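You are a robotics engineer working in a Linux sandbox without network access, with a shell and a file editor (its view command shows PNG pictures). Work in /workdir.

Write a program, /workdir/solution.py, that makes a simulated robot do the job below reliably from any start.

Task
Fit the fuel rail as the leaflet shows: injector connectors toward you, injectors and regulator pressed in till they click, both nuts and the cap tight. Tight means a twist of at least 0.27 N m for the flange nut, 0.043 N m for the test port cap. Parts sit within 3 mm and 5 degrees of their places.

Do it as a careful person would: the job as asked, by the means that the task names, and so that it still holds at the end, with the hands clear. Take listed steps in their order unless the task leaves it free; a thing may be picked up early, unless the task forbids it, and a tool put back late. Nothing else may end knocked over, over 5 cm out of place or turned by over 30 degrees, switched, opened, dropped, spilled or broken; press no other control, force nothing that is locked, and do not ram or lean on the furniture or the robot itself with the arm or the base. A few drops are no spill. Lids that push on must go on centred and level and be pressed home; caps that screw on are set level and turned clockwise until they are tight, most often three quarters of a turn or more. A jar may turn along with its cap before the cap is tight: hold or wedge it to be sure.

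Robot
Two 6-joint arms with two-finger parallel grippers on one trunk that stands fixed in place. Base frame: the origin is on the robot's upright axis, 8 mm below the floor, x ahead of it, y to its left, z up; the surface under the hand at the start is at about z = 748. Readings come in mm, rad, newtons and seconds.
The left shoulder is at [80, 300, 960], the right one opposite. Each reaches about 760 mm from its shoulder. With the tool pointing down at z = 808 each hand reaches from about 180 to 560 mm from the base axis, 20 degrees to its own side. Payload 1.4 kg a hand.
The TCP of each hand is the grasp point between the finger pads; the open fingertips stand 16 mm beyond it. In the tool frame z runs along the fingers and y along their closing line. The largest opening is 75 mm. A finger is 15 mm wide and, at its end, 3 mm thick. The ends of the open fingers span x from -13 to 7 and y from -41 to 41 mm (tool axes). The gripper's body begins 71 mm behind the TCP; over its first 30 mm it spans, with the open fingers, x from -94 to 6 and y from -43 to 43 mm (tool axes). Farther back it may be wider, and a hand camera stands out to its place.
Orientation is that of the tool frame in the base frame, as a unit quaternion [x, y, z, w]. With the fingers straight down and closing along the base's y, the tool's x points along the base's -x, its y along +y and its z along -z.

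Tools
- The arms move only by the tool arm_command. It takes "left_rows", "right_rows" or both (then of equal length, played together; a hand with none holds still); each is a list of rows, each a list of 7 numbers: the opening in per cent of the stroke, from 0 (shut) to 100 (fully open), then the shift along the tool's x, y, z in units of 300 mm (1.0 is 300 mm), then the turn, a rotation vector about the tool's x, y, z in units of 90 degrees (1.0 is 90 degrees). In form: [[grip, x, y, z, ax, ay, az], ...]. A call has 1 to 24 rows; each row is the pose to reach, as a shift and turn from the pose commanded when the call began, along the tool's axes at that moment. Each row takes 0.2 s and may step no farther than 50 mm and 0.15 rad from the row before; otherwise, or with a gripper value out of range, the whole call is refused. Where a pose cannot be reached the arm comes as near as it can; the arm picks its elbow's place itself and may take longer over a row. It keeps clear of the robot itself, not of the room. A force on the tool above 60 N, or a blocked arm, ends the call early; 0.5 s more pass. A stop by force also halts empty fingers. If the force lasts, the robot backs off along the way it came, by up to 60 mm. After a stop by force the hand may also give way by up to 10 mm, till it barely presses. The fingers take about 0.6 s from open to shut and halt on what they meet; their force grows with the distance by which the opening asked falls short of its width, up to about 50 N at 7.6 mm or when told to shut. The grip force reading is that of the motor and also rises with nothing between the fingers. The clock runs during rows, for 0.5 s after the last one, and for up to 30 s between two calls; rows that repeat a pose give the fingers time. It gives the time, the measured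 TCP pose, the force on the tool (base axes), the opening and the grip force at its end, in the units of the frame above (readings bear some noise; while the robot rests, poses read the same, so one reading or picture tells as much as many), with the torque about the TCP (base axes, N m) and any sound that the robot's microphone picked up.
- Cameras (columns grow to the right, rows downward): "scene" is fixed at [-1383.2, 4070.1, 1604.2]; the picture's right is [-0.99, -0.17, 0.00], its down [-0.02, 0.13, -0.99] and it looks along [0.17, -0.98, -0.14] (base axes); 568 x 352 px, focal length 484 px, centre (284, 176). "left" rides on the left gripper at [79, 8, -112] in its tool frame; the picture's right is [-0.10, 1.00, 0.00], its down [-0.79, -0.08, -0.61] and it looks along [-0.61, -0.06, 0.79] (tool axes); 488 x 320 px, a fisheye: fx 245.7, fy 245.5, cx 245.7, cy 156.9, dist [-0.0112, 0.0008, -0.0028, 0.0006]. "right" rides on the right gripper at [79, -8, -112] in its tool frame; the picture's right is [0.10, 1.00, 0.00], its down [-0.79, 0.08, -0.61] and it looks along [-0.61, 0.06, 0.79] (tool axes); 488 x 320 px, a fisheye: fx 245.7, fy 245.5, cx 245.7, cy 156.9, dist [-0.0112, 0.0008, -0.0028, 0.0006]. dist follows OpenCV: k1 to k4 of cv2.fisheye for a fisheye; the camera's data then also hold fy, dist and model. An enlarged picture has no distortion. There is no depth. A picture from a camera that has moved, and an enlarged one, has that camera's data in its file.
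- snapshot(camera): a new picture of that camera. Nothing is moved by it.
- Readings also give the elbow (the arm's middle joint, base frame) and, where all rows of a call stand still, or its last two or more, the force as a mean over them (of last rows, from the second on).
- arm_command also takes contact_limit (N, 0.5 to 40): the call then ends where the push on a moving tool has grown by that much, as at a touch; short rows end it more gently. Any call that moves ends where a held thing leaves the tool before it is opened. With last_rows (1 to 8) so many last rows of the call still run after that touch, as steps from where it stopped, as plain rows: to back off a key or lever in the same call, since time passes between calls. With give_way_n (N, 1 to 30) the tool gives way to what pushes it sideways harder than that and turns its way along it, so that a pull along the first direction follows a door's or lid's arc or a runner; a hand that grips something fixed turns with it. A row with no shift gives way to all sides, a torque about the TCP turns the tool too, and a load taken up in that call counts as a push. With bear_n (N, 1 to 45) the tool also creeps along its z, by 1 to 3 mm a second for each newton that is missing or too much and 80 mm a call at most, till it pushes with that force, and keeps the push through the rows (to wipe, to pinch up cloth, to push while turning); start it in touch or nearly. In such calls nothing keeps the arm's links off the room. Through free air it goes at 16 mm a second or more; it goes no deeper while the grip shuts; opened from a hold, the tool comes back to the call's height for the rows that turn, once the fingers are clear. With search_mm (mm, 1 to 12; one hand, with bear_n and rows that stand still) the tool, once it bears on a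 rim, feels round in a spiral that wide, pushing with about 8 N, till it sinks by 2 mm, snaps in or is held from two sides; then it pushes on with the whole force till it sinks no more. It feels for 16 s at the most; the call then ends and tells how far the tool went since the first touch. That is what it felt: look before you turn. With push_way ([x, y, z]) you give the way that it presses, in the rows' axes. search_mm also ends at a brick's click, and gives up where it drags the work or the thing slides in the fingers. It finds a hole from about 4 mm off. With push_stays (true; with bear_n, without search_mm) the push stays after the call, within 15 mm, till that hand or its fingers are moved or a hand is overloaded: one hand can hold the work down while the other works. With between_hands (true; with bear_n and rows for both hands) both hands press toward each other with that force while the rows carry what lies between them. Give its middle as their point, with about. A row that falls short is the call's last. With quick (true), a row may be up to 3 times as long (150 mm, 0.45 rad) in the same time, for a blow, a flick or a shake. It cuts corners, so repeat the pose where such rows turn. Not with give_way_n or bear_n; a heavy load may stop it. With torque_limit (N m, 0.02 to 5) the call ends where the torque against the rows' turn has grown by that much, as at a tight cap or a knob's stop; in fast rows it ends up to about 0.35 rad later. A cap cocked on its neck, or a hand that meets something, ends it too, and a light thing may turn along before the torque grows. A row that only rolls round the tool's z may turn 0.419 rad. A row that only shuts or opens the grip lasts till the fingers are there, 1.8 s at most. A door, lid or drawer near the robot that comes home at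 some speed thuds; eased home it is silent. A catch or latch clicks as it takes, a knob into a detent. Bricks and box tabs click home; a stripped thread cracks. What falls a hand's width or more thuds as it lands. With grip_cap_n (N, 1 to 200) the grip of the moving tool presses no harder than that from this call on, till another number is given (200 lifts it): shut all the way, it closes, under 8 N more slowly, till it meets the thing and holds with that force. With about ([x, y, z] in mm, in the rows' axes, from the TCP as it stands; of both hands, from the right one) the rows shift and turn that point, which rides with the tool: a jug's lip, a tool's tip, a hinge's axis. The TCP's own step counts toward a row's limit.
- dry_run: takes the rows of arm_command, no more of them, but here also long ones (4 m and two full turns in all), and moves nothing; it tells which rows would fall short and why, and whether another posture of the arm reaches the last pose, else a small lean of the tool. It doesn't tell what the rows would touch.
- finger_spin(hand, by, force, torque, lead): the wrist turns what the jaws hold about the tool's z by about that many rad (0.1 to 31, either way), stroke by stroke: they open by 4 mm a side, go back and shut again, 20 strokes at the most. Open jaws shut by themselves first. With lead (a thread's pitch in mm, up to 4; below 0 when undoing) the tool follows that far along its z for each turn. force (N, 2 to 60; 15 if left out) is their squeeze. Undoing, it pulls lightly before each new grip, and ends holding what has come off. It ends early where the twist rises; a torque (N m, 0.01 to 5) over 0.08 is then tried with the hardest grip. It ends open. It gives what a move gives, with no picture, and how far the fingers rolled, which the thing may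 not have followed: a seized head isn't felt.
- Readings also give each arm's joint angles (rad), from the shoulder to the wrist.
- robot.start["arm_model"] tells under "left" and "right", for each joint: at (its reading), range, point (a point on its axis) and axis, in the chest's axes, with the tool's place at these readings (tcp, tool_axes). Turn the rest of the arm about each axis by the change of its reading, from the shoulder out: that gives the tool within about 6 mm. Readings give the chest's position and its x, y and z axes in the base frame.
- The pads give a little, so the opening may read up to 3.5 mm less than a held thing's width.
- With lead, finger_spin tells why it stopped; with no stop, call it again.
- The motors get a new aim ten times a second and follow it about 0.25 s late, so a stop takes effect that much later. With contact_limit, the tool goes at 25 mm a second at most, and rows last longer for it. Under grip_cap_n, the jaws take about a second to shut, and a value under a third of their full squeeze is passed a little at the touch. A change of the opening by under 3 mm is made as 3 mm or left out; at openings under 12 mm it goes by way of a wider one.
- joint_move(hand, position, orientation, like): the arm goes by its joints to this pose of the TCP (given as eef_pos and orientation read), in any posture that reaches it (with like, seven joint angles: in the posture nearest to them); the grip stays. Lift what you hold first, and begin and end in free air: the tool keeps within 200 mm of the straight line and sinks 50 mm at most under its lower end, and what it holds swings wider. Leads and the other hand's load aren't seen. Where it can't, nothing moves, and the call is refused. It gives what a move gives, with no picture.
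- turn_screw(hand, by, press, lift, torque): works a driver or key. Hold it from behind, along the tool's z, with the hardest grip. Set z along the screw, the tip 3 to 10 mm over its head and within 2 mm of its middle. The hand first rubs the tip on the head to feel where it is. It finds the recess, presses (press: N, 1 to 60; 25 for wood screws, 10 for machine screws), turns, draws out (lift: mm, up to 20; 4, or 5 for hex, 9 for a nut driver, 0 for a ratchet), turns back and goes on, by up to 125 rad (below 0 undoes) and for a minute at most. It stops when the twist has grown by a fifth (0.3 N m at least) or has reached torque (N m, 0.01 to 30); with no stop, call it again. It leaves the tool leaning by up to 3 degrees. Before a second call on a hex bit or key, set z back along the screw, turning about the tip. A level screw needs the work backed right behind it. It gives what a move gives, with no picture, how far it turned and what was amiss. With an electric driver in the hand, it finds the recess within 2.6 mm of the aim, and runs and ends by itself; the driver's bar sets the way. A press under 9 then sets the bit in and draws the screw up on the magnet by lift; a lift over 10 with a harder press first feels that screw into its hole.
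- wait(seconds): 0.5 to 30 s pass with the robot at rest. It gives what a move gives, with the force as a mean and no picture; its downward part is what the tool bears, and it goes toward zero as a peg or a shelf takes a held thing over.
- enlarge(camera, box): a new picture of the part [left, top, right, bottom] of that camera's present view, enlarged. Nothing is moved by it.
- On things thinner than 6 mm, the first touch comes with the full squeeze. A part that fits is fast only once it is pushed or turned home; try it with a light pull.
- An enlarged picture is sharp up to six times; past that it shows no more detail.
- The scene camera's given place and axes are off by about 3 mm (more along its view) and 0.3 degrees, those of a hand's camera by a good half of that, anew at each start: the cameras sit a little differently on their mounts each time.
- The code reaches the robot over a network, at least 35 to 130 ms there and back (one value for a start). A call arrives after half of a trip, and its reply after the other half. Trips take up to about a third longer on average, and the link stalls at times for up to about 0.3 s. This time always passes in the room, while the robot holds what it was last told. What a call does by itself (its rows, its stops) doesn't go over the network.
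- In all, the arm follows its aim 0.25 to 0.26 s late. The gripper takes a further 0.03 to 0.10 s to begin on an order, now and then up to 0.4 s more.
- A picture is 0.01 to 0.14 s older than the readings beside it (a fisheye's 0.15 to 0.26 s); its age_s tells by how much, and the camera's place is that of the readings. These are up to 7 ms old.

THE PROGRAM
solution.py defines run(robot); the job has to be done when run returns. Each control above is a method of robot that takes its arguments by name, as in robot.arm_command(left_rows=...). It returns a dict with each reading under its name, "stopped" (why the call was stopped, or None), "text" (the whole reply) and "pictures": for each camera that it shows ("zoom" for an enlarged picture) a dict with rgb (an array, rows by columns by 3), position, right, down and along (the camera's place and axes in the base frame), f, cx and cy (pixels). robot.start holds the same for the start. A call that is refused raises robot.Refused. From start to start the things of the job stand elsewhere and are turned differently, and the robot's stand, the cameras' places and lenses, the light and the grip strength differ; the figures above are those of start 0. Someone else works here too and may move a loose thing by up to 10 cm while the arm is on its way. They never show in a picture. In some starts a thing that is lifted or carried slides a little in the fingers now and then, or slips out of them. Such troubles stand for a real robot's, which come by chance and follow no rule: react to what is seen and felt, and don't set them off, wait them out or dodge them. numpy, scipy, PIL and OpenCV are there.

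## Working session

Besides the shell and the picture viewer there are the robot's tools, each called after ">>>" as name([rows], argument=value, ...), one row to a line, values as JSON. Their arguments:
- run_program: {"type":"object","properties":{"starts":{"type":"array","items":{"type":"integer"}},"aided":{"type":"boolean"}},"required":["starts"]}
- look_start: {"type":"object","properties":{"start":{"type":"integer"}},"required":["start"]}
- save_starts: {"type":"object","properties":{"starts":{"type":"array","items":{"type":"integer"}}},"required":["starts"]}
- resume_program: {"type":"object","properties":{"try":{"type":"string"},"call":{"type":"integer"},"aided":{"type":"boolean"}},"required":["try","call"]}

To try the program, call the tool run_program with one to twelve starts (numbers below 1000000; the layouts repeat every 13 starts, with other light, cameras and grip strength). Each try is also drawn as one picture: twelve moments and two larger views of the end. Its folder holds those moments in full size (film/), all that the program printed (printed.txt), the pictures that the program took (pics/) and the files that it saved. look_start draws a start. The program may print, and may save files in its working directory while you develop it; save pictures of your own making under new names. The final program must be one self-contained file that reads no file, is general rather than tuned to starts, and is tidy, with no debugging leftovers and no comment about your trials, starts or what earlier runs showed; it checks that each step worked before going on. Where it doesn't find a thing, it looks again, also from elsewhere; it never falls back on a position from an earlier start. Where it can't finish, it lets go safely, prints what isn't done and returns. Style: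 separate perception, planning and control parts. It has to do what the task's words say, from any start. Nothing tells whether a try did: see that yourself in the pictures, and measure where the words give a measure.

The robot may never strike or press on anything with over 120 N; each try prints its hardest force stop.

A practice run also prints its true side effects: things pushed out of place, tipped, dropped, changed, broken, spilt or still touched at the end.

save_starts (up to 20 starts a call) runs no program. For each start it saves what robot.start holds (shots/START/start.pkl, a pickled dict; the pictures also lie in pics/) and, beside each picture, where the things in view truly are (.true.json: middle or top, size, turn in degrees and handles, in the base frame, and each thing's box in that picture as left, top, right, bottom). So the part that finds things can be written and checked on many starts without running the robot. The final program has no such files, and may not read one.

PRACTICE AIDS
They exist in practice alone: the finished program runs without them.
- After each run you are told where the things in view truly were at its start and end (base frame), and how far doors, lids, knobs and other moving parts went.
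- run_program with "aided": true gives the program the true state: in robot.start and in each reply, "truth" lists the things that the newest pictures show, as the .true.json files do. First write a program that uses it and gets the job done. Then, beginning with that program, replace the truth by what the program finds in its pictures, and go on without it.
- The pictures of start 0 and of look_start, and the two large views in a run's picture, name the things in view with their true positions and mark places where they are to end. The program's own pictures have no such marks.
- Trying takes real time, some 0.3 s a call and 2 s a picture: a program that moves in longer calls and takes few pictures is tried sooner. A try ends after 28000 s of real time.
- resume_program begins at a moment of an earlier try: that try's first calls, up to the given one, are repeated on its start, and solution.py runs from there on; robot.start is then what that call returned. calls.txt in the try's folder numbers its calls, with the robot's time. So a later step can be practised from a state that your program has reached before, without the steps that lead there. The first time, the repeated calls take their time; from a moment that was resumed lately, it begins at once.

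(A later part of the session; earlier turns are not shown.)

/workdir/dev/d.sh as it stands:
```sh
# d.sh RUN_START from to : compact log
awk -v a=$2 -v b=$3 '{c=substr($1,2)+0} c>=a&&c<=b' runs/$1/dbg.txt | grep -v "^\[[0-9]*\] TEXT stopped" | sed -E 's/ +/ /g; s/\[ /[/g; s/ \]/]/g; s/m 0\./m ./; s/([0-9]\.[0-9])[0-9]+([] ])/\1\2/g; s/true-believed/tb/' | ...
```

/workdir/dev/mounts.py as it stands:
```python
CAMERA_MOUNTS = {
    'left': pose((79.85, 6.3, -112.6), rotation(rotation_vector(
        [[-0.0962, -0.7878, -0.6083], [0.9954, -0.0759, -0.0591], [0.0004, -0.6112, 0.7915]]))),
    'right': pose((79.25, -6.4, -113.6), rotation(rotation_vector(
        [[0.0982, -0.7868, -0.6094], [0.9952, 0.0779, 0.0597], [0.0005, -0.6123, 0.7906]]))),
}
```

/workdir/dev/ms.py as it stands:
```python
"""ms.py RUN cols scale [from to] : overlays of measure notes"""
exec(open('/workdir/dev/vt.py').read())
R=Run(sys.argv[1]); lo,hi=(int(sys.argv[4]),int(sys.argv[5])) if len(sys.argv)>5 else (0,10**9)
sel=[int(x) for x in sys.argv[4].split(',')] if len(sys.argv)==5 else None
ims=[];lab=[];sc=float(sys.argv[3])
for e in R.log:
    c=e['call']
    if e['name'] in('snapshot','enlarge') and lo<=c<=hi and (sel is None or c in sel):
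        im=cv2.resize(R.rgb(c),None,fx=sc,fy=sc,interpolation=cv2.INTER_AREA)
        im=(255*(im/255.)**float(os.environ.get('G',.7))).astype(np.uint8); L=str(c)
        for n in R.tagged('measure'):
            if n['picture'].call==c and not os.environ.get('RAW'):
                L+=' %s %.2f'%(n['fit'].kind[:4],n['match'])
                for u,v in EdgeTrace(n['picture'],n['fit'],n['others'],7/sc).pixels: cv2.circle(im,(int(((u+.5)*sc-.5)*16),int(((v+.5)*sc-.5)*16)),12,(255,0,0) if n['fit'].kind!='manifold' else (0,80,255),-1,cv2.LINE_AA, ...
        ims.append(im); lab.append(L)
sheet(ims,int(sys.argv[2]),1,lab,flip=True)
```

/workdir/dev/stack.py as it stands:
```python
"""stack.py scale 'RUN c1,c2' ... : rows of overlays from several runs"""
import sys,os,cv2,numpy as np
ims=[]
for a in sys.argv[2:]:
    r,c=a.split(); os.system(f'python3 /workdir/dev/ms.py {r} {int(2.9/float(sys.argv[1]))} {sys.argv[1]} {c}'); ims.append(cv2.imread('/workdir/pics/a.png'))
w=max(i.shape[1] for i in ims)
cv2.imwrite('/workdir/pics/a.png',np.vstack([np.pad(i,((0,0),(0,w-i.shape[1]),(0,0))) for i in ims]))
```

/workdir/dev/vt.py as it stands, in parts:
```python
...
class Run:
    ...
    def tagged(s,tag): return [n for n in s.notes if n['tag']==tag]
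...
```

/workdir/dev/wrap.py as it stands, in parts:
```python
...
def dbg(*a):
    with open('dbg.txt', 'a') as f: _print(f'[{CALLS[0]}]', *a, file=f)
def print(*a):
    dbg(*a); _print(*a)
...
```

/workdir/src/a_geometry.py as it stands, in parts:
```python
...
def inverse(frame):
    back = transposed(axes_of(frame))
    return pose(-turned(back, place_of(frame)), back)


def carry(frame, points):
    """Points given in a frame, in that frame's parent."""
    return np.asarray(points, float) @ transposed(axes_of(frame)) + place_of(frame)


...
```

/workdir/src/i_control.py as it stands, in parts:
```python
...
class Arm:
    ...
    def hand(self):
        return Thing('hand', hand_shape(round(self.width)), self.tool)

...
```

View /workdir/pics/a.png

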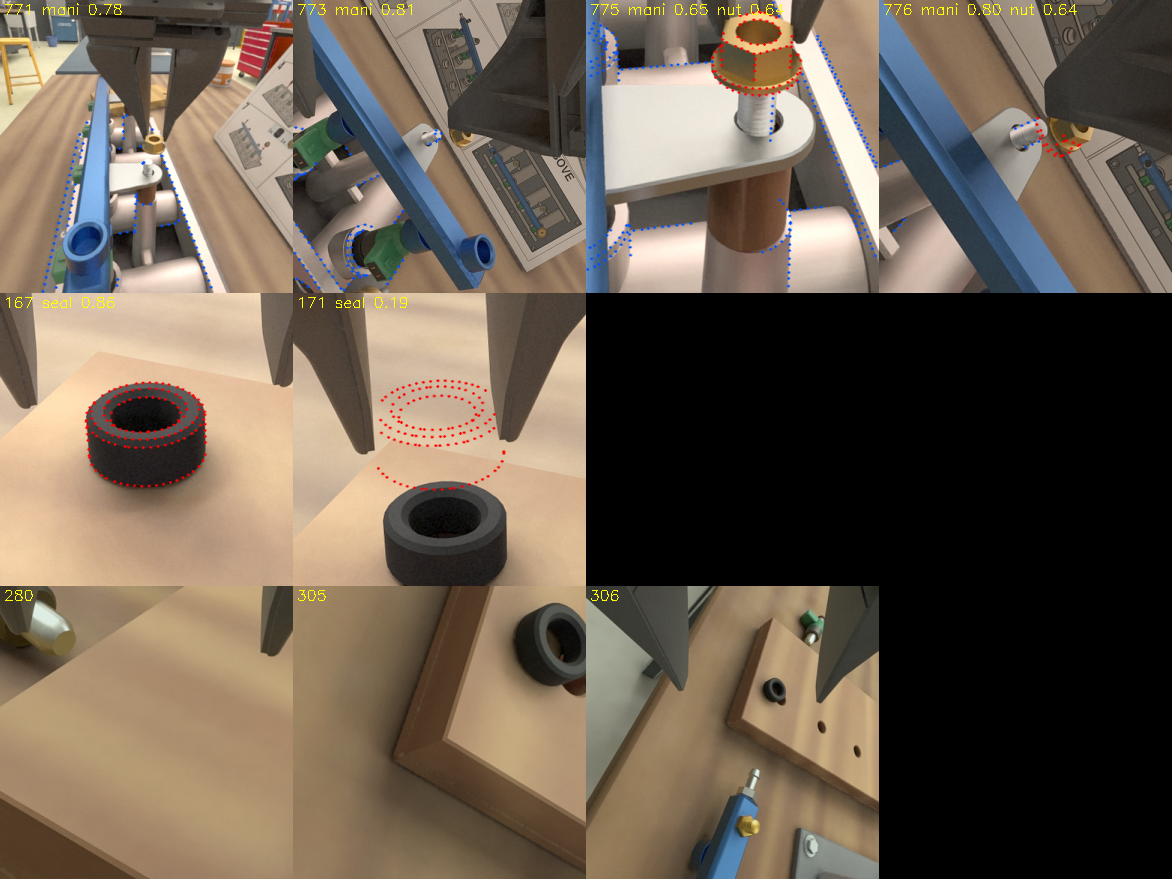

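```bash
cd /workdir && python3 - <<'EOF'
import glob,re
for f in sorted(glob.glob('runs/052_*/dbg.txt'))+sorted(glob.glob('runs/048_*/dbg.txt')):
    L=open(f).read().split('\n'); out=[]; kind=None
    for i,l in enumerate(L):
        m=re.search(r' plan (\w+)',l)
        if m: kind=m[1]
        m=re.search(r'gripped ([\d.]+) ([\d.]+)',l)
        if m and kind=='seal':
            n=next((re.search(r'm ([\d.]+)',x)[1] for x in L[i:i+5] if 'see held' in x),'-')
            out.append('%.1f:%s'%(float(m[1])-float(m[2]),n))
    if '052' in f: print(f[5:16],' '.join(out))
EOF
echo "== 49"; sh dev/d.sh 052_start49 196 293 | grep -E "RESULT|SETB|plan|tamp|press|anew|gripped|sight|snatch" | cut -c1-110; echo "== 54";  sh dev/d.sh 052_start54 270 290 | grep -E "RESULT|SETB|plan|anew|gripped|snatch|see" | cut -c1-110
```

```text
052_start40 -1.7:0.64 -3.1:0.52 -3.1:0.50 -3.1:0.55
052_start41 -1.3:0.75 -1.0:0.66 -2.6:0.60 -1.0:0.70
052_start42 -1.3:0.66 -1.4:0.71 -1.8:0.61 -3.3:0.62
052_start45 -4.0:0.19
052_start46 -1.7:0.66 -1.5:0.67 -3.4:0.65 -1.3:0.72
052_start47 -1.0:0.63 -1.7:0.67 -1.9:0.63
052_start48 -1.4:0.73 -3.0:0.58 -3.0:0.58 -1.4:0.66
052_start49 -1.5:0.66 -1.3:0.64 -1.4:0.70 -1.3:0.31 -1.7:0.28
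052_start50 -1.7:0.63 -1.3:0.67 -1.3:0.65 -1.4:0.67
052_start51 -1.3:0.67 -2.9:0.56 -1.5:0.72 -2.9:0.56
052_start53 -3.0:0.58 -1.6:0.68 -1.2:0.76 -3.0:0.49
052_start54 -1.6:0.71 -1.6:0.60 -3.2:0.57 -1.3:0.62 -1.3:0.67
== 49
[199] tamp left 0.9 [6. 0. 16.] 1.4308780256200158
[204] press 22 [-1.1 1.8 -8.0 0.5 0.5 -0.1] [-5.7 5.7 24.6] 15.3
[207] RESULT 1.3 mm .7 deg seal tb [2.1 -4.9 0.1] yaw -149 tilt 0
[207] plan seal 1.1 L(0/0>0/0)
[215] gripped 22.4 23.8 [-0.3 -0.2 0.2] [0.5 0.5 -0.1]
[225] sight [-0.7 0.7 5.7] seal tb [3.9 -4.1 1.3] yaw 107 tilt 1
[230] tamp left 0.6 [6. 0. 16.] 0.834701958466198
[237] press 22 [1.5 -1.8 -5.8 -0.4 0.0 -0.0] [0.6 0.3 21.] 15.3
[240] RESULT 4.6 mm 21.8 deg seal tb [2.1 -1.4 2.1] yaw 103 tilt 21
[240] plan seal 2.3 L(23/2>45/0)
[247] gripped 22.5 23.8 [-1.1 -0.3 0.2] [2.7 -0.5 2.0]
[249] in hand anew 0.51
[249] SETBACK the seal is not in the hand as it was taken
[250] plan seal 1.6 L(23/2>45/0)
[257] in hand anew 0.52
[257] SETBACK the seal is not in the hand as it was taken
[258] plan seal 1.6 L(23/2>45/0)
[266] sight [-1.7 3.0 0.2] seal tb [3.3 -3.0 -1.9] yaw 100 tilt 26
[272] tamp left 0.8 [6. 0. 16.] 1.0717115302821796
[277] press 22 [8.2 -3.1 -7.9 -0.5 -1.9 -0.3] [1.6 -1. 11.5] 15.5
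[280] RESULT 5.6 mm 23.4 deg seal tb [2.1 -0.4 2.1] yaw 91 tilt 23
[280] snatch left 3.0 w24 0.0
[280] snatch right 1.5 w24 29.0
[280] plan seal 1.9 R(55/29>49/0)
[284] snatch left 3.0 w24 0.0
[284] snatch right 0.8 w24 32.0
[284] plan seal 1.8 R(57/32>49/0)
[290] gripped 22.0 23.7 [-0.1 -0.1 -1.2] [-0.8 -1.8 1.5]
[292] in hand anew 0.65
[292] plan seal inf 
[292] SETBACK there is no way to bring the seal to its place
[293] plan seal inf 
[293] SETBACK there is no way to bring the seal to its place
== 54
[275] see manifold m .82 n 843 [0.1 -0.3 -0.8] [-0.2 0.0 -0.]
[283] see manifold m .70 n 583 [0.4 0.5 0.7] [-0.2 0.0 -0.2]
[283] see seal m .82 n 304 [-2.5 -1.7 1.1] [-12.2 20.4 0.0]
[283] RESULT 3.3 mm 23.8 deg seal tb [-0.6 -6.3 1.0] yaw -41 tilt 24
[283] snatch left 3.0 w24 0.0
[283] plan seal inf 
[283] SETBACK there is no way to bring the seal to its place
[285] see seal m .85 n 287 [0.0 2.1 -0.5] [-0.0 0.6 0.]
[285] snatch left 3.0 w24 0.0
[285] plan seal inf 
[285] SETBACK there is no way to bring the seal to its place
[287] see seal m .85 n 288 [0.5 1.9 -0.1] [-0.0 -0.0 0.]
[287] snatch left 2.8 w24 4.0
[287] plan seal 1.1 L(0/0>23/0)
[290] see seal m .86 n 387 [-1.9 -1.8 0.5] [-0.5 0.6 0.1]
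```

```bash
cd /workdir && sh dev/d.sh 052_start49 217 240 | grep -v "wider" | cut -c1-110; echo == 54;  sh dev/d.sh 052_start54 262 283 | grep -v "wider\|snatch" | cut -c1-110 | head -14; grep -h "RESULT.*seal" runs/052_*/dbg.txt | awk '{printf "%s/%s ",$3,$5}'; python3 dev/stack.py 0.55 '052_start49 224,225,240,249,292' '052_start54 268,269,283'
```

```text
[217] see held seal m .70 n 350 [0.3 0.0 0.2] [0.0 0.0 0.]
[220] see manifold m .75 n 881 [1.4 0.5 1.1] [0.1 0.0 -0.0]
[222] see manifold m .84 n 466 [0.6 0.9 -0.1] [0.1 -0.0 -0.1]
[223] at 6 [-0.8 0.5 5.2] [0.1 0.1 -0.0] [0.6 -1.5 1.2]
[224] see manifold m .73 n 461 [-0.0 0.0 -0.2] [-0.0 0.0 0.0]
[225] see manifold m .80 n 498 [0.2 -1.5 -2.3] [0.1 0.0 -0.1]
[225] see held seal m .53 n 453 [0.0 0.2 0.2] [0.3 0.0 0.0]
[225] sight [-0.7 0.7 5.7] seal tb [3.9 -4.1 1.3] yaw 107 tilt 1
[226] at -3.5 [-0.4 0.6 -3.5] [0.1 0.0 0.0] [-0.9 0.4 2.4]
[230] tamp left 0.6 [6. 0. 16.] 0.834701958466198
[232] see manifold m .71 n 641 [-2.7 2. -1.9] [0.0 0.1 0.2]
[237] press 22 [1.5 -1.8 -5.8 -0.4 0.0 -0.0] [0.6 0.3 21.] 15.3
[240] see manifold m .73 n 605 [3.9 -1.6 3.3] [-0.4 -0.0 -0.0]
[240] see seal m .78 n 389 [-1.4 4.1 1.4] [21.4 4.0 0.0]
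[240] RESULT 4.6 mm 21.8 deg seal tb [2.1 -1.4 2.1] yaw 103 tilt 21
[240] plan seal 2.3 L(23/2>45/0)
== 54
[262] see manifold m .84 n 752 [0.9 0.5 0.3] [-0.2 -0.1 0.0]
[264] see manifold m .79 n 358 [1.4 -0.0 -0.3] [0.1 0.1 -0.0]
[265] at 6 [0.7 0.2 5.7] [-0.0 -0.0 -0.2] [0.1 -0.1 0.3]
[266] see manifold m .85 n 319 [-1.0 -0.9 -1.2] [-0.0 0. -0.1]
[267] see manifold m .72 n 916 [-0.1 0.3 0.4] [0.2 0.0 0.0]
[267] see held seal m .54 n 435 [-0.5 -0.2 0.4] [-0.1 -0.2 -0.0]
[267] sight [1.2 0.9 7.3] seal tb [0.1 -6.3 -0.6] yaw -35 tilt 0
[268] at 4 [-0.5 0.0 4.2] [-0.0 0.0 0.1] [1.6 0. 1.]
[269] at -3.5 [-0.5 0.1 -2.2] [0.0 0.0 -0.0] [1. -1.5 5.5]
[273] tamp left 0.7 [6. 0. 16.] 0.9451464645582324
[275] see manifold m .82 n 843 [0.1 -0.3 -0.8] [-0.2 0.0 -0.]
[280] press 22 [-4.2 1.3 -5.8 0.2 0.7 -0.2] [-0.5 0. 23.8] 13.1
[283] see manifold m .70 n 583 [0.4 0.5 0.7] [-0.2 0.0 -0.2]
[283] see seal m .82 n 304 [-2.5 -1.7 1.1] [-12.2 20.4 0.0]
1.4/0.3 0.9/0.7 0.9/8.1 0.6/0.9 0.7/0.3 1.2/0.9 0.9/0.6 0.7/0.8 0.7/0.9 1.0/0.7 0.7/0.7 1.1/0.4 0.8/0.8 2.3/5.6 1.2/0.6 1.2/4.6 1.2/0.8 0.8/0.4 2.4/6.1 0.8/0.4 0.8/8.1 1.0/0.9 0.7/5.4 0.7/0.6 0.7/0.7 1.2/0.8 0.8/0.5 0.8/0.4 0.6/0.5 0.4/8.8 0.8/0.9 1.3/0.7 4.6/21.8 5.6/23.4 0.5/0.7 0.5/0.7 0.7/6.2 0.8/0.6 0.8/1.0 0.6/0.6 1.3/0.5 1.4/0.8 0.7/3.9 0.7/0.9 0.9/0.1 0.8/0.8 0.8/0.6 0.6/0.7 0.8/0.8 1.1/0.7 3.3/23.8 1.1/0.8 1.3/3.4 0.7/0.6 
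```

View /workdir/pics/a.png

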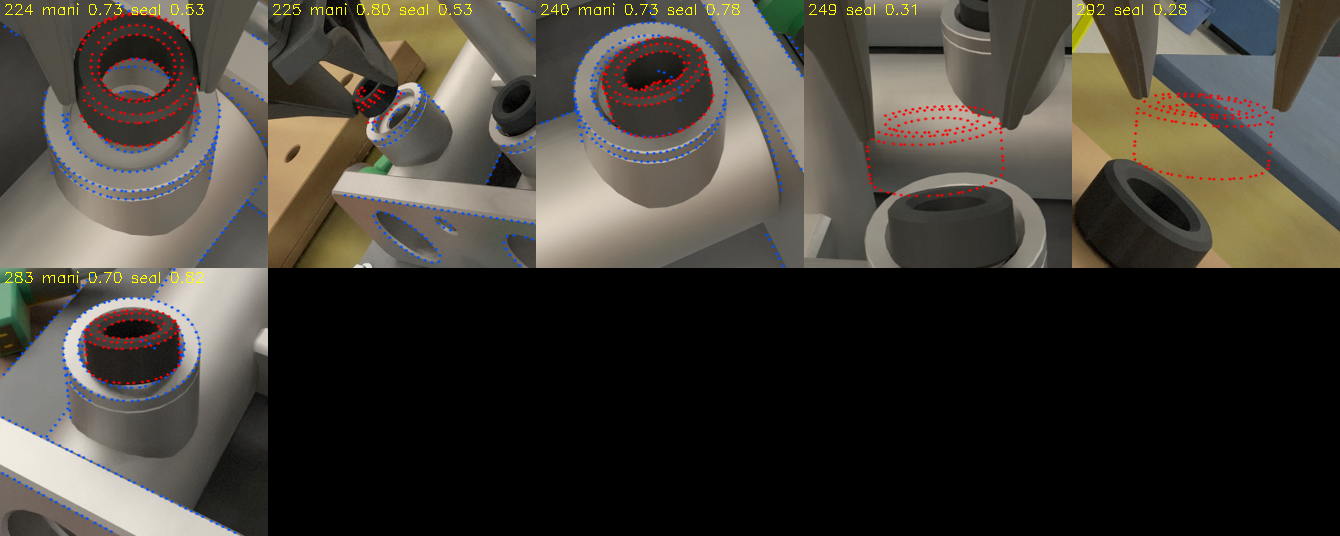

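```bash
cd /workdir && cat > /tmp/g.py <<'EOF'
import pickle,re,numpy as np
for s in (40,45,48,51):
    log,_=pickle.load(open(f'/workdir/runs/052_start{s}/log.pkl','rb'))
    for e in log:
        a=e.get('args') or e.get('kw') or {}
        if e['name']=='arm_command' and a.get('grip_cap_n'):
            side='left' if 'left_rows' in a else 'right'; g=np.array(a[side+'_rows'])[:,0]*.75
            if g[-1]>0: print(s,g.round(1),e['reply'][side+'_width'],e['reply'][side+'_grip_force'])
EOF
python3 /tmp/g.py; echo == 48; sh dev/d.sh 052_start48 420 593 | grep -E "RESULT|SETB|plan|twisted|press|gripped" | cut -c1-120 | head -32
```

```text
40 [21.3 21.3 21.3] 21.1 1.5
40 [21.3 21.3 21.3] 19.7 3.5
40 [21.3 21.3 21.3] 19.7 3.5
40 [21.3 21.3 21.3] 19.7 3.2
45 [19.6 19.6 19.6] 17.1 4.9
48 [19.5 19.5 19.5] 19.6 1.2
48 [19.5 19.5 19.5] 18.0 3.9
48 [19.5 19.5 19.5] 18.0 3.6
48 [19.5 19.5 19.5] 19.6 1.9
51 [21.7 21.7 21.7] 21.9 1.7
51 [21.7 21.7 21.7] 20.3 5.1
51 [21.7 21.7 21.7] 21.7 2.3
51 [21.7 21.7 21.7] 20.3 5.1
== 48
[424] plan injector 1.5 Lw22@2,51(15/0>15/0)
[432] gripped 18.0 19.7 [0.1 -0.0 -0.5] [-6.6 3.1 0.1]
[435] twisted 41 [-0.3 0.0 2.8 -0.0 -0.1 0.0]
[437] twisted 3 [-0.5 -0.7 2.7 -0.1 0.0 0.4]
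[439] twisted 3 [-0.5 -0.1 3.5 0.2 0.0 -0.4]
[441] press 14 [-0.6 0.3 -1.7 0.1 0.2 -0.1] [-4.4 3. 17.4] 18.0
[445] RESULT 1.5 mm 11.0 deg injector tb [0.8 -4.7 0.5] yaw -72 tilt 0
[445] plan injector 1.2 Lw40@-8,38(9/0>9/0)
[452] gripped 34.3 35.0 [-0.2 0.1 -0.0] [-3.4 1.4 1.0]
[454] twisted 7 [-0.0 -1.4 1.9 -0.5 0.0 5.6]
[456] twisted 7 [-0.7 0.2 1.8 0.0 0.4 5.0]
[458] twisted 7 [-0.5 -0.4 2.2 -0.1 0.1 3.9]
[460] press 14 [-0.8 0.3 -1.5 0.2 0.4 0.0] [-4.5 3.1 19.7] 35.5
[461] press 20 [-1.5 0.8 -3.0 0.2 0.5 0.1] [-2.1 1.5 24.2] 35.5
[462] press 27 [-3.5 1.9 -7.0 0.5 0.9 0.1] [-1. 1.4 26.4] 35.5
[466] RESULT 0.9 mm 11.6 deg injector tb [0.8 -4.7 0.5] yaw -72 tilt 0
[466] plan injector 1.2 Lw40@-8,38(9/1>9/0)
[473] gripped 34.5 35.0 [0.3 -0.3 -0.0] [-0.7 0.1 1.7]
[475] twisted 7 [0.7 -2.9 2.3 -1.0 -0.0 6.5]
[477] twisted 7 [-0.0 -4.4 2.4 -1.3 0.1 5.9]
[479] twisted 7 [-1.6 -5.3 1.6 -1.6 0.8 6.4]
[481] press 14 [-0.0 0.1 -2.0 0.0 0.0 0.4] [1.6 1.1 20.1] 35.5
[482] press 20 [-0.9 0.6 -3.5 0.1 0.2 0.5] [-0.8 2.7 24.] 35.5
[483] press 27 [-2.6 1.7 -7.1 0.4 0.6 0.5] [1.1 1.8 27.] 35.5
[487] RESULT 0.5 mm 11.8 deg injector tb [0.8 -4.7 0.5] yaw -72 tilt 0
[487] plan injector 1.2 Lw40@-8,38(9/1>9/0)
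[494] gripped 34.3 35.0 [-0.4 -0.0 -0.3] [6.4 -3.2 3.3]
[496] twisted 7 [0.1 -1.5 1.8 -0.7 -0.1 5.9]
[498] twisted 7 [-0.2 -0.2 1.6 -0.3 0.2 5.0]
[500] twisted 7 [-0.1 0.1 1.9 -0.1 0.1 4.4]
[502] press 14 [-0.6 0.5 -1.3 0.0 0. 0.4] [2.9 -0.9 19.9] 35.5
[503] press 20 [-1.3 1.2 -3.0 0.3 0.2 0.4] [0.2 1.4 23.6] 35.5
```

```bash
cd /workdir && sed -n 120,279p src/f_search.py
```

```text
        cv2.GaussianBlur(picture.tint(colour), (0, 0), 3), pixels))


def green_spots(pictures, table, others, count):
    """Places above the table that look green in all pictures, the clearest first."""
    places = []
    for picture in pictures:
        _, _, sizes, middles = cv2.connectedComponentsWithStats((picture.tint('green') > 0.5).astype(np.uint8))
        rays = picture.rays(middles[1:][sizes[1:, 4] > 5])
        rays = rays[rays[:, 2] < -0.2]
        places += [picture.eye + rays * (table + z - picture.eye[2]) / rays[:, 2:] for z in range(8, 130, 3)]
    places = np.vstack(places)
    places = places[((places[:, :2] > TABLE_LOW) & (places[:, :2] < TABLE_HIGH)).all(axis=1)]
    places = places[np.all([thing.distance(places) > 3 for thing in others], axis=0)]
    scores = tint_share(pictures, places, others, 'green')
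    dbg('green', scores[summits(places, scores, 30, count)])  #dev
    return places[summits(places, scores - 0.2, 30, count)]


def round_spots(pictures, places, radius, colour, others, count):
    """The places at which a ball of that colour shows best in all pictures."""
    angles = np.arange(16) * np.pi / 8
    ring = np.column_stack([np.cos(angles), np.sin(angles)])
    pattern = np.column_stack([np.cos(2 * angles), np.sin(2 * angles)]) / len(ring)

    def outline(picture, pixels, distances):
        rim = pixels[:, None] + (radius * picture.focal[0] / distances)[:, None, None] * ring
        tint = picture.sample(picture.tint(colour), (rim + pixels[:, None]) / 2).mean(axis=1)
        return tint * np.maximum(dot(picture.sample(picture.edge_field(1.5)[..., :2], rim), pattern), 0).sum(axis=1)

    places = places[np.all([thing.distance(places) > 0.7 * radius for thing in others], axis=0)]
    scores = seen_share(pictures, places, others, outline)
    dbg('round', scores[summits(places, scores, 1.5 * radius, count)])  #dev
    return places[summits(places, scores, 1.5 * radius, count)]


def attitudes(tilts_deg, turns, rolls=1):
    """Rotations that tip a thing by the tilts toward evenly spaced sides, rolled about its own axis."""
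    return np.array([rot(2, 2 * np.pi * turn / count) @ rot(1, tilt) @ rot(2, 2 * np.pi * roll / rolls)
                     for tilt in np.array(tilts_deg) * DEG for count in [max(1, round(turns * np.sin(tilt)))]
                     for turn in range(count) for roll in range(rolls)])


def settle(starts, pictures, others, merit=lambda fit: fit.match):
    """The best of the edge fits from several starts, with its merit."""
    per_mm = np.mean([picture.focal[0] / length(starts[0].place - picture.eye) for picture in pictures])
    others = [thing for thing in others if any(in_the_way(thing, picture.eye, starts[0].middle) for picture in pictures)]

    def ranked(things, blurs=(3, 2, 1.5, 1, 0.6, 0.4, 0.3)):
        fits = [fit_edges(thing, pictures, spread_at(spread(4, 12), thing.place - thing.middle), others,
                          np.maximum(per_mm * np.array(blurs), 0.8), slack=2.5) for thing in things]
        return sorted(((fit, merit(fit) * min(1, fit.count / 50)) for fit in fits), key=lambda pair: -pair[1])

    best = ranked([fit.thing for fit, _ in ranked(starts, (3, 2, 1.5))[:4]])[0][0].thing
    steps = np.random.default_rng(0).normal(size=(6, 6)) * [2, 2, 2, 0.15, 0.15, 0.15]
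    return ranked([best] + [best.at(shifted(turned_about(best.frame, best.middle, rotation(step[3:])), step[:3]))
                            for step in steps])[0]


def green_pixels(picture, spot, others):
    """Some of the green pixels round a spot that belong to none of the others."""
    pixels = 4 * np.argwhere(picture.tint('green')[::4, ::4] > 0.7)[:, ::-1]
    pixels = pixels[length(np.cross(picture.rays(pixels), spot - picture.eye)) < 35]
    for thing in others:
        if thing.kind == 'injector':
            pixels = pixels[length(np.cross(picture.rays(pixels), thing.point(INJECTOR_CORE[2]) - picture.eye)) > 22]
    return pixels[::len(pixels) // 40 + 1]


def pose_injector(spot, pictures, scale, others):
    """The injector whose green part is at the spot, from its colours and then its edges."""
    depths = [picture.depth(others) for picture in pictures]
    greens = [green_pixels(picture, spot, others) for picture in pictures]
    floor = others[0].place[2]

    def colours(frames):
        spine = placed(frames, ring_points(0, range(3, 78, 6), 1) * scale)
        gaps = np.minimum(others[0].distance(spine.reshape(-1, 3), 5).reshape(len(frames), -1), spine[..., 2] - floor)
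        total = np.minimum(gaps - 2, 0).sum(axis=-1) / 20
        for picture, green in zip(pictures, greens):
            pixels = picture.project(placed(frames, INJECTOR_CORE * scale))
            misses = length(pixels[:, None] - green[:, None]).min(axis=-1) * length(spot - picture.eye) / picture.focal[0]
            total -= np.clip((misses / scale - 12) / 5, 0, 1).sum(axis=-1) / (len(green) + 1) / len(pictures)
        for colour, points, weight in (('green', INJECTOR_GREEN, 0.6), ('red', INJECTOR_RED, 0.3),
                                       ('dark', INJECTOR_DARK, 0.3)):
            points = placed(frames, points * scale)
            for picture, depth in zip(pictures, depths):
                pixels = picture.project(points)
                hidden = ~picture.inside(pixels) | (picture.sample(depth, pixels / 4) < length(points - picture.eye) - 2)
                hidden |= (colour != 'green') & (picture.sample(picture.tint('green'), pixels) > 0.5)
                tint = np.where(hidden, 0.4, picture.sample(picture.tint(colour), pixels))
                total += weight * tint.mean(axis=-1) / len(pictures)
        return total

    def unlike(frames, scores, apart, count):
        marks = (axes_of(frames) @ [[0, -0.7], [0, 0], [1, 0]]).reshape(-1, 6)
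        return frames[summits(marks, scores + 9, apart, count)]

    middle = pose(-INJECTOR_GREEN.mean(axis=0) * scale)
    frames = pose(spot, attitudes(np.arange(0, 181, 15), 24, 12))
    frames = unlike(frames, colours(frames @ middle), 0.5, 70)
    random = np.random.default_rng(0)
    for size in (1.5, 1.2, 1, 0.8, 0.6, 0.4, 0.3):
        steps = random.normal(size=(40 * len(frames), 6)) * size * [2.5, 2.5, 2.5, 0.1, 0.1, 0.1]
        steps[:len(frames)] = 0
        trials = nudged(np.tile(frames, (40, 1, 1)), steps)
        scores = colours(trials @ middle).reshape(40, -1)
        frames = trials.reshape(40, -1, 4, 4)[scores.argmax(axis=0), np.arange(len(frames))]
    starts = [make('injector', frame @ middle, scale) for frame in unlike(frames, scores.max(axis=0), 0.4, 12)]
    return settle(starts, pictures, others, lambda fit: (2 * fit.match + colours(fit.thing.frame[None])[0]) / 3)


def pose_round(kind, spot, pictures, scale, others):
    """The turned part whose middle is near the spot, however it lies."""
    ticks = np.arange(-6, 7, 3.0)
    shifts = np.stack(np.meshgrid(ticks, ticks, ticks), axis=-1).reshape(-1, 3)
    tilts = {'regulator': (0, 55, 75, 90, 105, 125, 180), 'seal': (0, 90), 'spacer': (0, 90)}.get(kind, (0, 90, 180))
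    starts = []
    for axes in attitudes(tilts, 20):
        guess = make(kind, pose(spot, axes) @ pose(-SHAPES[kind].middle * scale), scale)
        scores = sweep(guess, pictures, guess.place + shifts, 2, tile=1e4, samples=40)
        starts.append((scores.max(), guess.at(shifted(guess.frame, shifts[scores.argmax()]))))
    starts.sort(key=lambda start: -start[0])
    return settle([start for _, start in starts[:6]], pictures, others)


def pose_part(kind, spot, pictures, scale, others):
    """The best fit of a part of that kind near the spot, with its merit."""
    if kind == 'injector':
        return pose_injector(spot, pictures, scale, others)
    return pose_round(kind, spot, pictures, scale, others)


def measure(thing, pictures, focus, doubt, others, restarts=0, trust=0.1):
    """Fits a thing to close pictures, also from some restarts at random poses.

    doubt is the covariance of its pose at the point focus; trust is what the pictures count
    against it, given that the errors of neighbouring edges go together.
    """
    per_mm = np.mean([picture.focal[0] / length(focus - picture.eye) for picture in pictures])
    others = [other for other in others if any(in_the_way(other, picture.eye, focus, 110) for picture in pictures)]
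    span = 2.5 * np.sqrt(np.diag(doubt)[:3].max())
    doubt = spread_at(doubt, thing.place - focus)
    blurs = np.maximum(per_mm * np.array([2.0, 1.4, 1.0, 0.7, 0.45, 0.3, 0.2, 0.15]), 1)
    yaws = np.array((0, 20, -20) if thing.kind == 'nut' and doubt[5, 5] > (10 * DEG) ** 2 else (0,)) * DEG
    steps = np.random.default_rng(0).multivariate_normal(np.zeros(6), doubt, restarts // 2)
    starts = []
    for frame in [*(thing.frame @ pose(axes=rot(2, yaws))), *(nudged(thing.frame, step) for step in (*steps, *-steps))]:
        slid = [thing.at(frame)]
        for picture in (pictures[0], pictures[-1])[:len(pictures)]:
            slid += slide_onto_edges(slid[len(slid) > 1], picture, span, others, keep=1 if restarts else 3)
        starts += slid[-1:] if restarts else slid
    slack = [0.001 if length(picture.eye - pictures[0].eye) < 5 else 0.15 for picture in pictures]
    fits = [fit_edges(start, pictures, doubt * np.sqrt(trust), others, blurs[0 if restarts else 2:6], thing.frame, slack)
            for start in starts]
    fits = [fit_edges(fit.thing, pictures, doubt * trust, others, blurs[5:], thing.frame, slack) for fit in fits]
    strays = [difference(fit.thing.frame, thing.frame) for fit in fits]
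    merits = [fit.match * min(1, fit.count / 40) - 0.008 * stray @ np.linalg.solve(doubt, stray)
              for fit, stray in zip(fits, strays)]
    return fits[int(np.argmax(merits))]
```

```bash
cd /workdir && sh dev/d.sh 052_start48 400 445 | grep -vE "wider|room|manifold" | cut -c1-120; cat > dev/tr.py <<'EOF'
"""tr.py RUN from to name x y : truth of a thing per call"""
import pickle,sys,glob,numpy as np
log,_=pickle.load(open(glob.glob(f'/workdir/runs/{sys.argv[1]}*')[0]+'/log.pkl','rb')); p=np.array(sys.argv[5:7],float); last=None
for e in log:
    if int(sys.argv[2])<=e['call']<=int(sys.argv[3]):
        T=[t for t in e['reply'].get('truth') or [] if sys.argv[4] in t['name']]
        tx=e['reply'].get('text',''); snd=[l for l in tx.split('\n') if 'sound' in l or 'heard' in l]
        if T:
            t=min(T,key=lambda t:np.linalg.norm(np.array(t['centre'][:2])-p)); r={k:v for k,v in t.items() if k not in('name','box','size','boxes','handles')}
            if r!=last: print(e['call'],*r.values())
            last=r
        if snd: print(e['call'],snd[0][:80])
EOF
python3 dev/tr.py 052_start48 424 446 green 466 72
```

```text
[400] see injector m .81 n 434 [-1.2 -0.6 -0.6] [-1.3 -0.1 0.1]
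[402] see injector m .82 n 514 [0.8 0.7 -0.0] [-0.9 -0.6 -0.1]
[404] at grip [0.6 0.2 -0.6] [-5.7 -3.2 3.9]
[405] gripped 34.7 35.0 [0.9 0.1 -0.4] [-0.4 0.0 2.7]
[407] see held injector m .82 n 457 [-0.8 -0.7 -0.1] [-0.2 -0.1 0.1]
[414] at 6 [-0.8 0.7 4.1] [-0. 0.3 0.0] [-2.9 0.4 1.9]
[416] see held injector m .76 n 697 [-0.2 0.0 0.0] [0.2 0.0 2.9]
[416] sight [0.0 0.5 4.9] injector tb [0.6 -3.0 -0.4] yaw 123 tilt 1
[417] at -3.5 [1.2 -0.4 -1.7] [-0.1 -0.1 0.1] [-1.3 0.6 2.1]
[418] at -7.0 [-0.0 0.4 -7.0] [0.1 0.0 0.1] [-3.1 0.8 1.6]
[419] lowered [-0.5 -1.4 1.3] [-3.4 3.8 6.4]
[424] see injector m .86 n 308 [-0.1 0.0 2.2] [-0.0 0.7 -4.5]
[424] plan injector 1.5 Lw22@2,51(15/0>15/0)
[427] see injector m .69 n 428 [1.2 0.0 0.1] [0.4 0.8 3.3]
[430] see injector m .71 n 443 [0.3 -1.3 0.0] [-0.1 0.0 0.2]
[431] at grip [-0.2 0.0 0.1] [0.3 0.5 1.1]
[432] gripped 18.0 19.7 [0.1 -0.0 -0.5] [-6.6 3.1 0.1]
[433] see held injector m .66 n 398 [0.9 1.4 0.8] [-1.5 0.9 -0.6]
[435] twisted 41 [-0.3 0.0 2.8 -0.0 -0.1 0.0]
[436] see held injector m .63 n 471 [-0.1 0.0 0.1] [0.0 0.1 2.2]
[437] twisted 3 [-0.5 -0.7 2.7 -0.1 0.0 0.4]
[438] see held injector m .64 n 478 [-0.2 -0.2 0.4] [0.1 -0.0 -1.8]
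[439] twisted 3 [-0.5 -0.1 3.5 0.2 0.0 -0.4]
[440] lowered [-0.9 -0.0 1.3] [0.9 -0.5 5.2]
[441] TEXT None ['heard: snap']
[441] press 14 [-0.6 0.3 -1.7 0.1 0.2 -0.1] [-4.4 3. 17.4] 18.0
[445] see injector m .68 n 416 [-0.3 -0.2 1.4] [-0.0 0.5 11.]
[445] RESULT 1.5 mm 11.0 deg injector tb [0.8 -4.7 0.5] yaw -72 tilt 0
[445] plan injector 1.2 Lw40@-8,38(9/0>9/0)
424 [477.0, 76.0, 826.0] 120.0 0 [791.0, 861.0]
432 [477.0, 79.0, 827.0] 131.0 2 [791.0, 862.0]
434 [466.0, 80.0, 827.0] -145.0 2 [791.0, 862.0]
435 [463.0, 70.0, 827.0] -71.0 1 [792.0, 862.0]
437 [463.0, 71.0, 826.0] -73.0 1 [791.0, 861.0]
439 [463.0, 70.0, 827.0] -72.0 1 [792.0, 862.0]
440 [463.0, 70.0, 826.0] -72.0 1 [791.0, 861.0]
441 [463.0, 70.0, 825.0] -72.0 0 [790.0, 859.0]
441 heard: snap
```

```bash
cd /workdir && for a in "40 300 320" "48 130 147" "50 368 386" "51 366 384" "42 478 490" "53 280 290" "53 314 323"; do set -- $a; echo "== $1"; sh dev/d.sh 052_start$1 $2 $3 | grep -E "plan|gripped|held|SETB|sight|  at|inspect|lowered|at grip" | cut -c1-125| head -9; done
```

```text
== 40
[302] lowered [-0.0 0.3 0.4] [-2.9 1.2 3.4]
[304] plan injector 3.7 Rw22@0,29(49/24>44/0)up410,-384 Rw22@-1,37(0/0>0/0)
[313] at grip [0.1 0.4 -1.3] [1.4 7.2 -2.9]
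[314] gripped 20.6 21.5 [-0.4 1.8 0.4] [0.5 6.1 1.8]
[315] SETBACK the right arm was stopped: stopped in row 9 (right hand): the held thing left the tool; the commanded pose is n
[319] plan injector 3.9 Rw22@0,28(31/9>59/0)up410,-384 Rw22@-1,37(0/0>0/0)
== 48
[130] plan injector 3.4 Lw22@0,27(41/23>37/24)
[139] at grip [0.1 -0.8 0.5] [-6.2 0.7 6.3]
[140] gripped 18.4 19.7 [-1.0 0.7 -0.7] [-2.9 0.6 3.4]
[141] SETBACK the left arm was stopped: stopped in row 8 (left hand): the held thing left the tool; the commanded pose is now
[147] plan injector 3.8 Lw22@0,27(40/22>37/24)
== 50
[372] plan injector 5.2 Lw22@0,29(49/25>44/0)up517,140 Lw22@-1,37(45/0>45/0)boss Rw22@0,37(15/0>15/0)
[378] at grip [-0.4 -0.2 -0.8] [-4.3 0.5 1.6]
[379] gripped 19.4 20.3 [-0.2 -1.3 0.2] [-4.1 0.7 4.2]
[380] SETBACK the left arm was stopped: stopped in row 8 (left hand): the held thing left the tool; the commanded pose is now
[385] plan injector 5.0 Lw22@0,28(31/12>31/9)ly435,186 Rw22@0,29(49/24>44/0)boss Rw40@-8,38(19/0>19/0)
== 51
[370] plan injector 3.9 Lw14@-21,47(9/0>90/90)boss Rw40@-8,45(29/0>29/0)
[376] at grip [0.4 -0.0 0.2] [0.3 -0.7 1.7]
[377] gripped 12.7 13.5 [-0.4 -0.0 -0.4] [0.3 -0.0 -0.1]
[378] SETBACK the left arm was stopped: stopped in row 8 (left hand): the held thing left the tool; the commanded pose is now
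[382] plan injector 3.9 Lw14@-21,47(10/0>90/90)boss Rw40@-8,45(29/0>29/0)
== 42
[483] plan injector 2.9 Lw40@-8,45(29/3>59/0)boss Rw22@2,51(15/0>15/0)
[486] SETBACK the injector is not where it was
[490] inspect injector [284.1 256.3 745.1] left 0.2 0.2 347
== 53
[283] lowered [1.3 0.8 1.0] [-3.4 -0.9 3.4]
[288] SETBACK the injector is not where it was put
== 53
[322] SETBACK the fingers meet something beside the injector
```

```bash
cd /workdir && python3 - <<'EOF'
import pickle,numpy as np,re,glob
for s,c in ((40,315),(48,141),(50,380),(51,378),(41,777)):
    log,_=pickle.load(open(f'runs/052_start{s}/log.pkl','rb')); by={e['call']:e for e in log}
    e=by[c]; a=e.get('args') or e.get('kw'); side='left' if 'left_rows' in a else 'right'
    p0=np.array(by[c-1]['reply'].get(side+'_eef_pos',[0,0,0])); p1=np.array(e['reply'][side+'_eef_pos'])
    print(s,len(a[side+'_rows']),(p1-p0).round(1),e['reply']['t'],by[c-1]['reply'].get(side+'_grip_force'),[l for l in e['reply']['text'].split('\n') if 'heard' in l])
EOF
python3 dev/tr.py 052_start50 378 383 green 477 253; python3 dev/tr.py 052_start51 376 381 green 506 374; grep -h "left the tool" runs/048*/dbg.txt | head -3; python3 - <<'EOF'
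import re,glob
for f in sorted(glob.glob('/workdir/runs/052_*/dbg.txt')):
    o=[]
    for l in open(f):
        m=re.search(r'\[(\d+)\].*see held (\w+) m ([\d.]+) n \d+ \[(.*?)\] \[(.*?)\]',l)
        if m:
            d=[float(x) for x in m[4].split()]; r=[float(x) for x in m[5].split()]
            D=sum(x*x for x in d)**.5; R=sum(x*x for x in r)**.5
            if D>2.8 or R>7: o.append('%s:%s %.1f/%.0f'%(m[1],m[2][:3],D,R))
    print(f[18:25],*o)
EOF
```

```text
40 9 [-1.3  0.  23. ] 834.1 55.2 []
48 9 [ 2.  -1.2 24.6] 370.8 50.0 []
50 9 [ 0.7  1.8 23.8] 906.0 53.2 []
51 9 [-0.4 -0.1 23.5] 881.1 56.9 []
41 5 [542.4 -69.9 906.5] 1741.6 None []
378 [477.0, 253.0, 752.0] 58.0 90 [741.0, 763.0]
376 [423.0, 401.0, 745.0] -24.0 90 [733.0, 757.0]
378 [435.0, 396.0, 745.0] -24.0 90 [733.0, 757.0]
start40 386:inj 5.1/1
start41
start42 192:sea 3.1/0
start45
start46 663:rai 5.4/3 1093:cap 3.2/1
start47 256:sea 3.5/0
start48 457:inj 2.1/7 499:inj 1.9/7 520:inj 2.0/7 562:inj 2.2/7 583:inj 2.0/8
start49 249:sea 3.7/0 257:sea 3.2/4 266:sea 7.9/16
start50
start51 485:inj 0.7/8
start53
start54
```

```bash
cd /workdir && cat > dev/hs.py <<'EOF'
"""hs.py RUN : first held measurement after each grasp, in the tool frame"""
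exec(open('/workdir/dev/vt.py').read())
from collections import defaultdict
D=defaultdict(list)
for d in sorted(glob.glob(f'/workdir/runs/{sys.argv[1]}*')):
    R=Run(os.path.basename(d)+'/'); prev=None; row=defaultdict(list)
    for n in R.tagged('measure'):
        k=n['fit'].kind
        if n['held'] and prev is not None and not prev['held'] and prev['fit'].kind==k and n['match']>.45:
            T=n['picture'].hand.frame; f=n['focus']; sh=carry(n['fit'].frame@inverse(n['thing'].frame),f)-f
            D[k].append(sh@T[:3,:3]); row[k].append((sh@T[:3,:3])[2])
        prev=n
    print(d[-2:],' | '.join(k[:3]+' '+' '.join('%.1f'%x for x in v) for k,v in row.items() if k in('seal','nut','cap','spacer')))
for k,v in D.items(): print(k,len(v),np.mean(v,0),np.std(v,0))
EOF
python3 dev/hs.py 052
```

```text
40 sea -0.9 -0.6 -0.1 -0.8 | spa -0.2 0.1 | nut -0.4 -0.2 | cap -0.6
41 sea -0.5 -0.7 -0.5 -0.5 | spa 0.1 0.8 | nut 0.4 0.3
42 sea -0.2 -1.9 -0.1 -0.5 | spa 0.4 0.6 | nut 0.4 0.6 | cap -0.1
45 
46 sea -0.1 -0.3 -0.5 -0.1 | spa 0.3 0.5 | nut 0.1 0.1 | cap -0.5
47 sea -0.2 -0.1 -2.1
48 sea -0.0 -0.6 -0.7 -1.2
49 sea -0.5 -0.7 -0.2
50 sea -1.2 -0.3 -0.4 -0.4 | spa 0.7 0.4 | nut 0.6 0.7 | cap -0.1
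51 sea -0.5 -0.5 -0.5 -0.2 | spa 0.7 0.4 | nut -0.1 0.3 | cap -0.2
53 sea -0.3 -1.0 -0.3 -0.2 | spa -0.2 0.5 | nut -0.1 0.4 | cap -0.2
54 sea -1.5 -1.2 -0.1 -0.1 -0.7
injector 95 [-0.12  0.   -0.09] [0.86 0.2  0.67]
seal 43 [-0.75  0.05 -0.57] [0.61 0.44 0.47]
spacer 14 [-0.38 -0.02  0.37] [0.26 0.06 0.32]
rail 7 [-0.23  0.01  0.1 ] [0.6  0.04 0.71]
nut 14 [-0.48  0.03  0.22] [1.09 0.06 0.34]
cap 6 [-0.54  0.01 -0.27] [0.33 0.05 0.19]
regulator 9 [-0.    0.09  0.08] [0.65 0.09 0.35]
```

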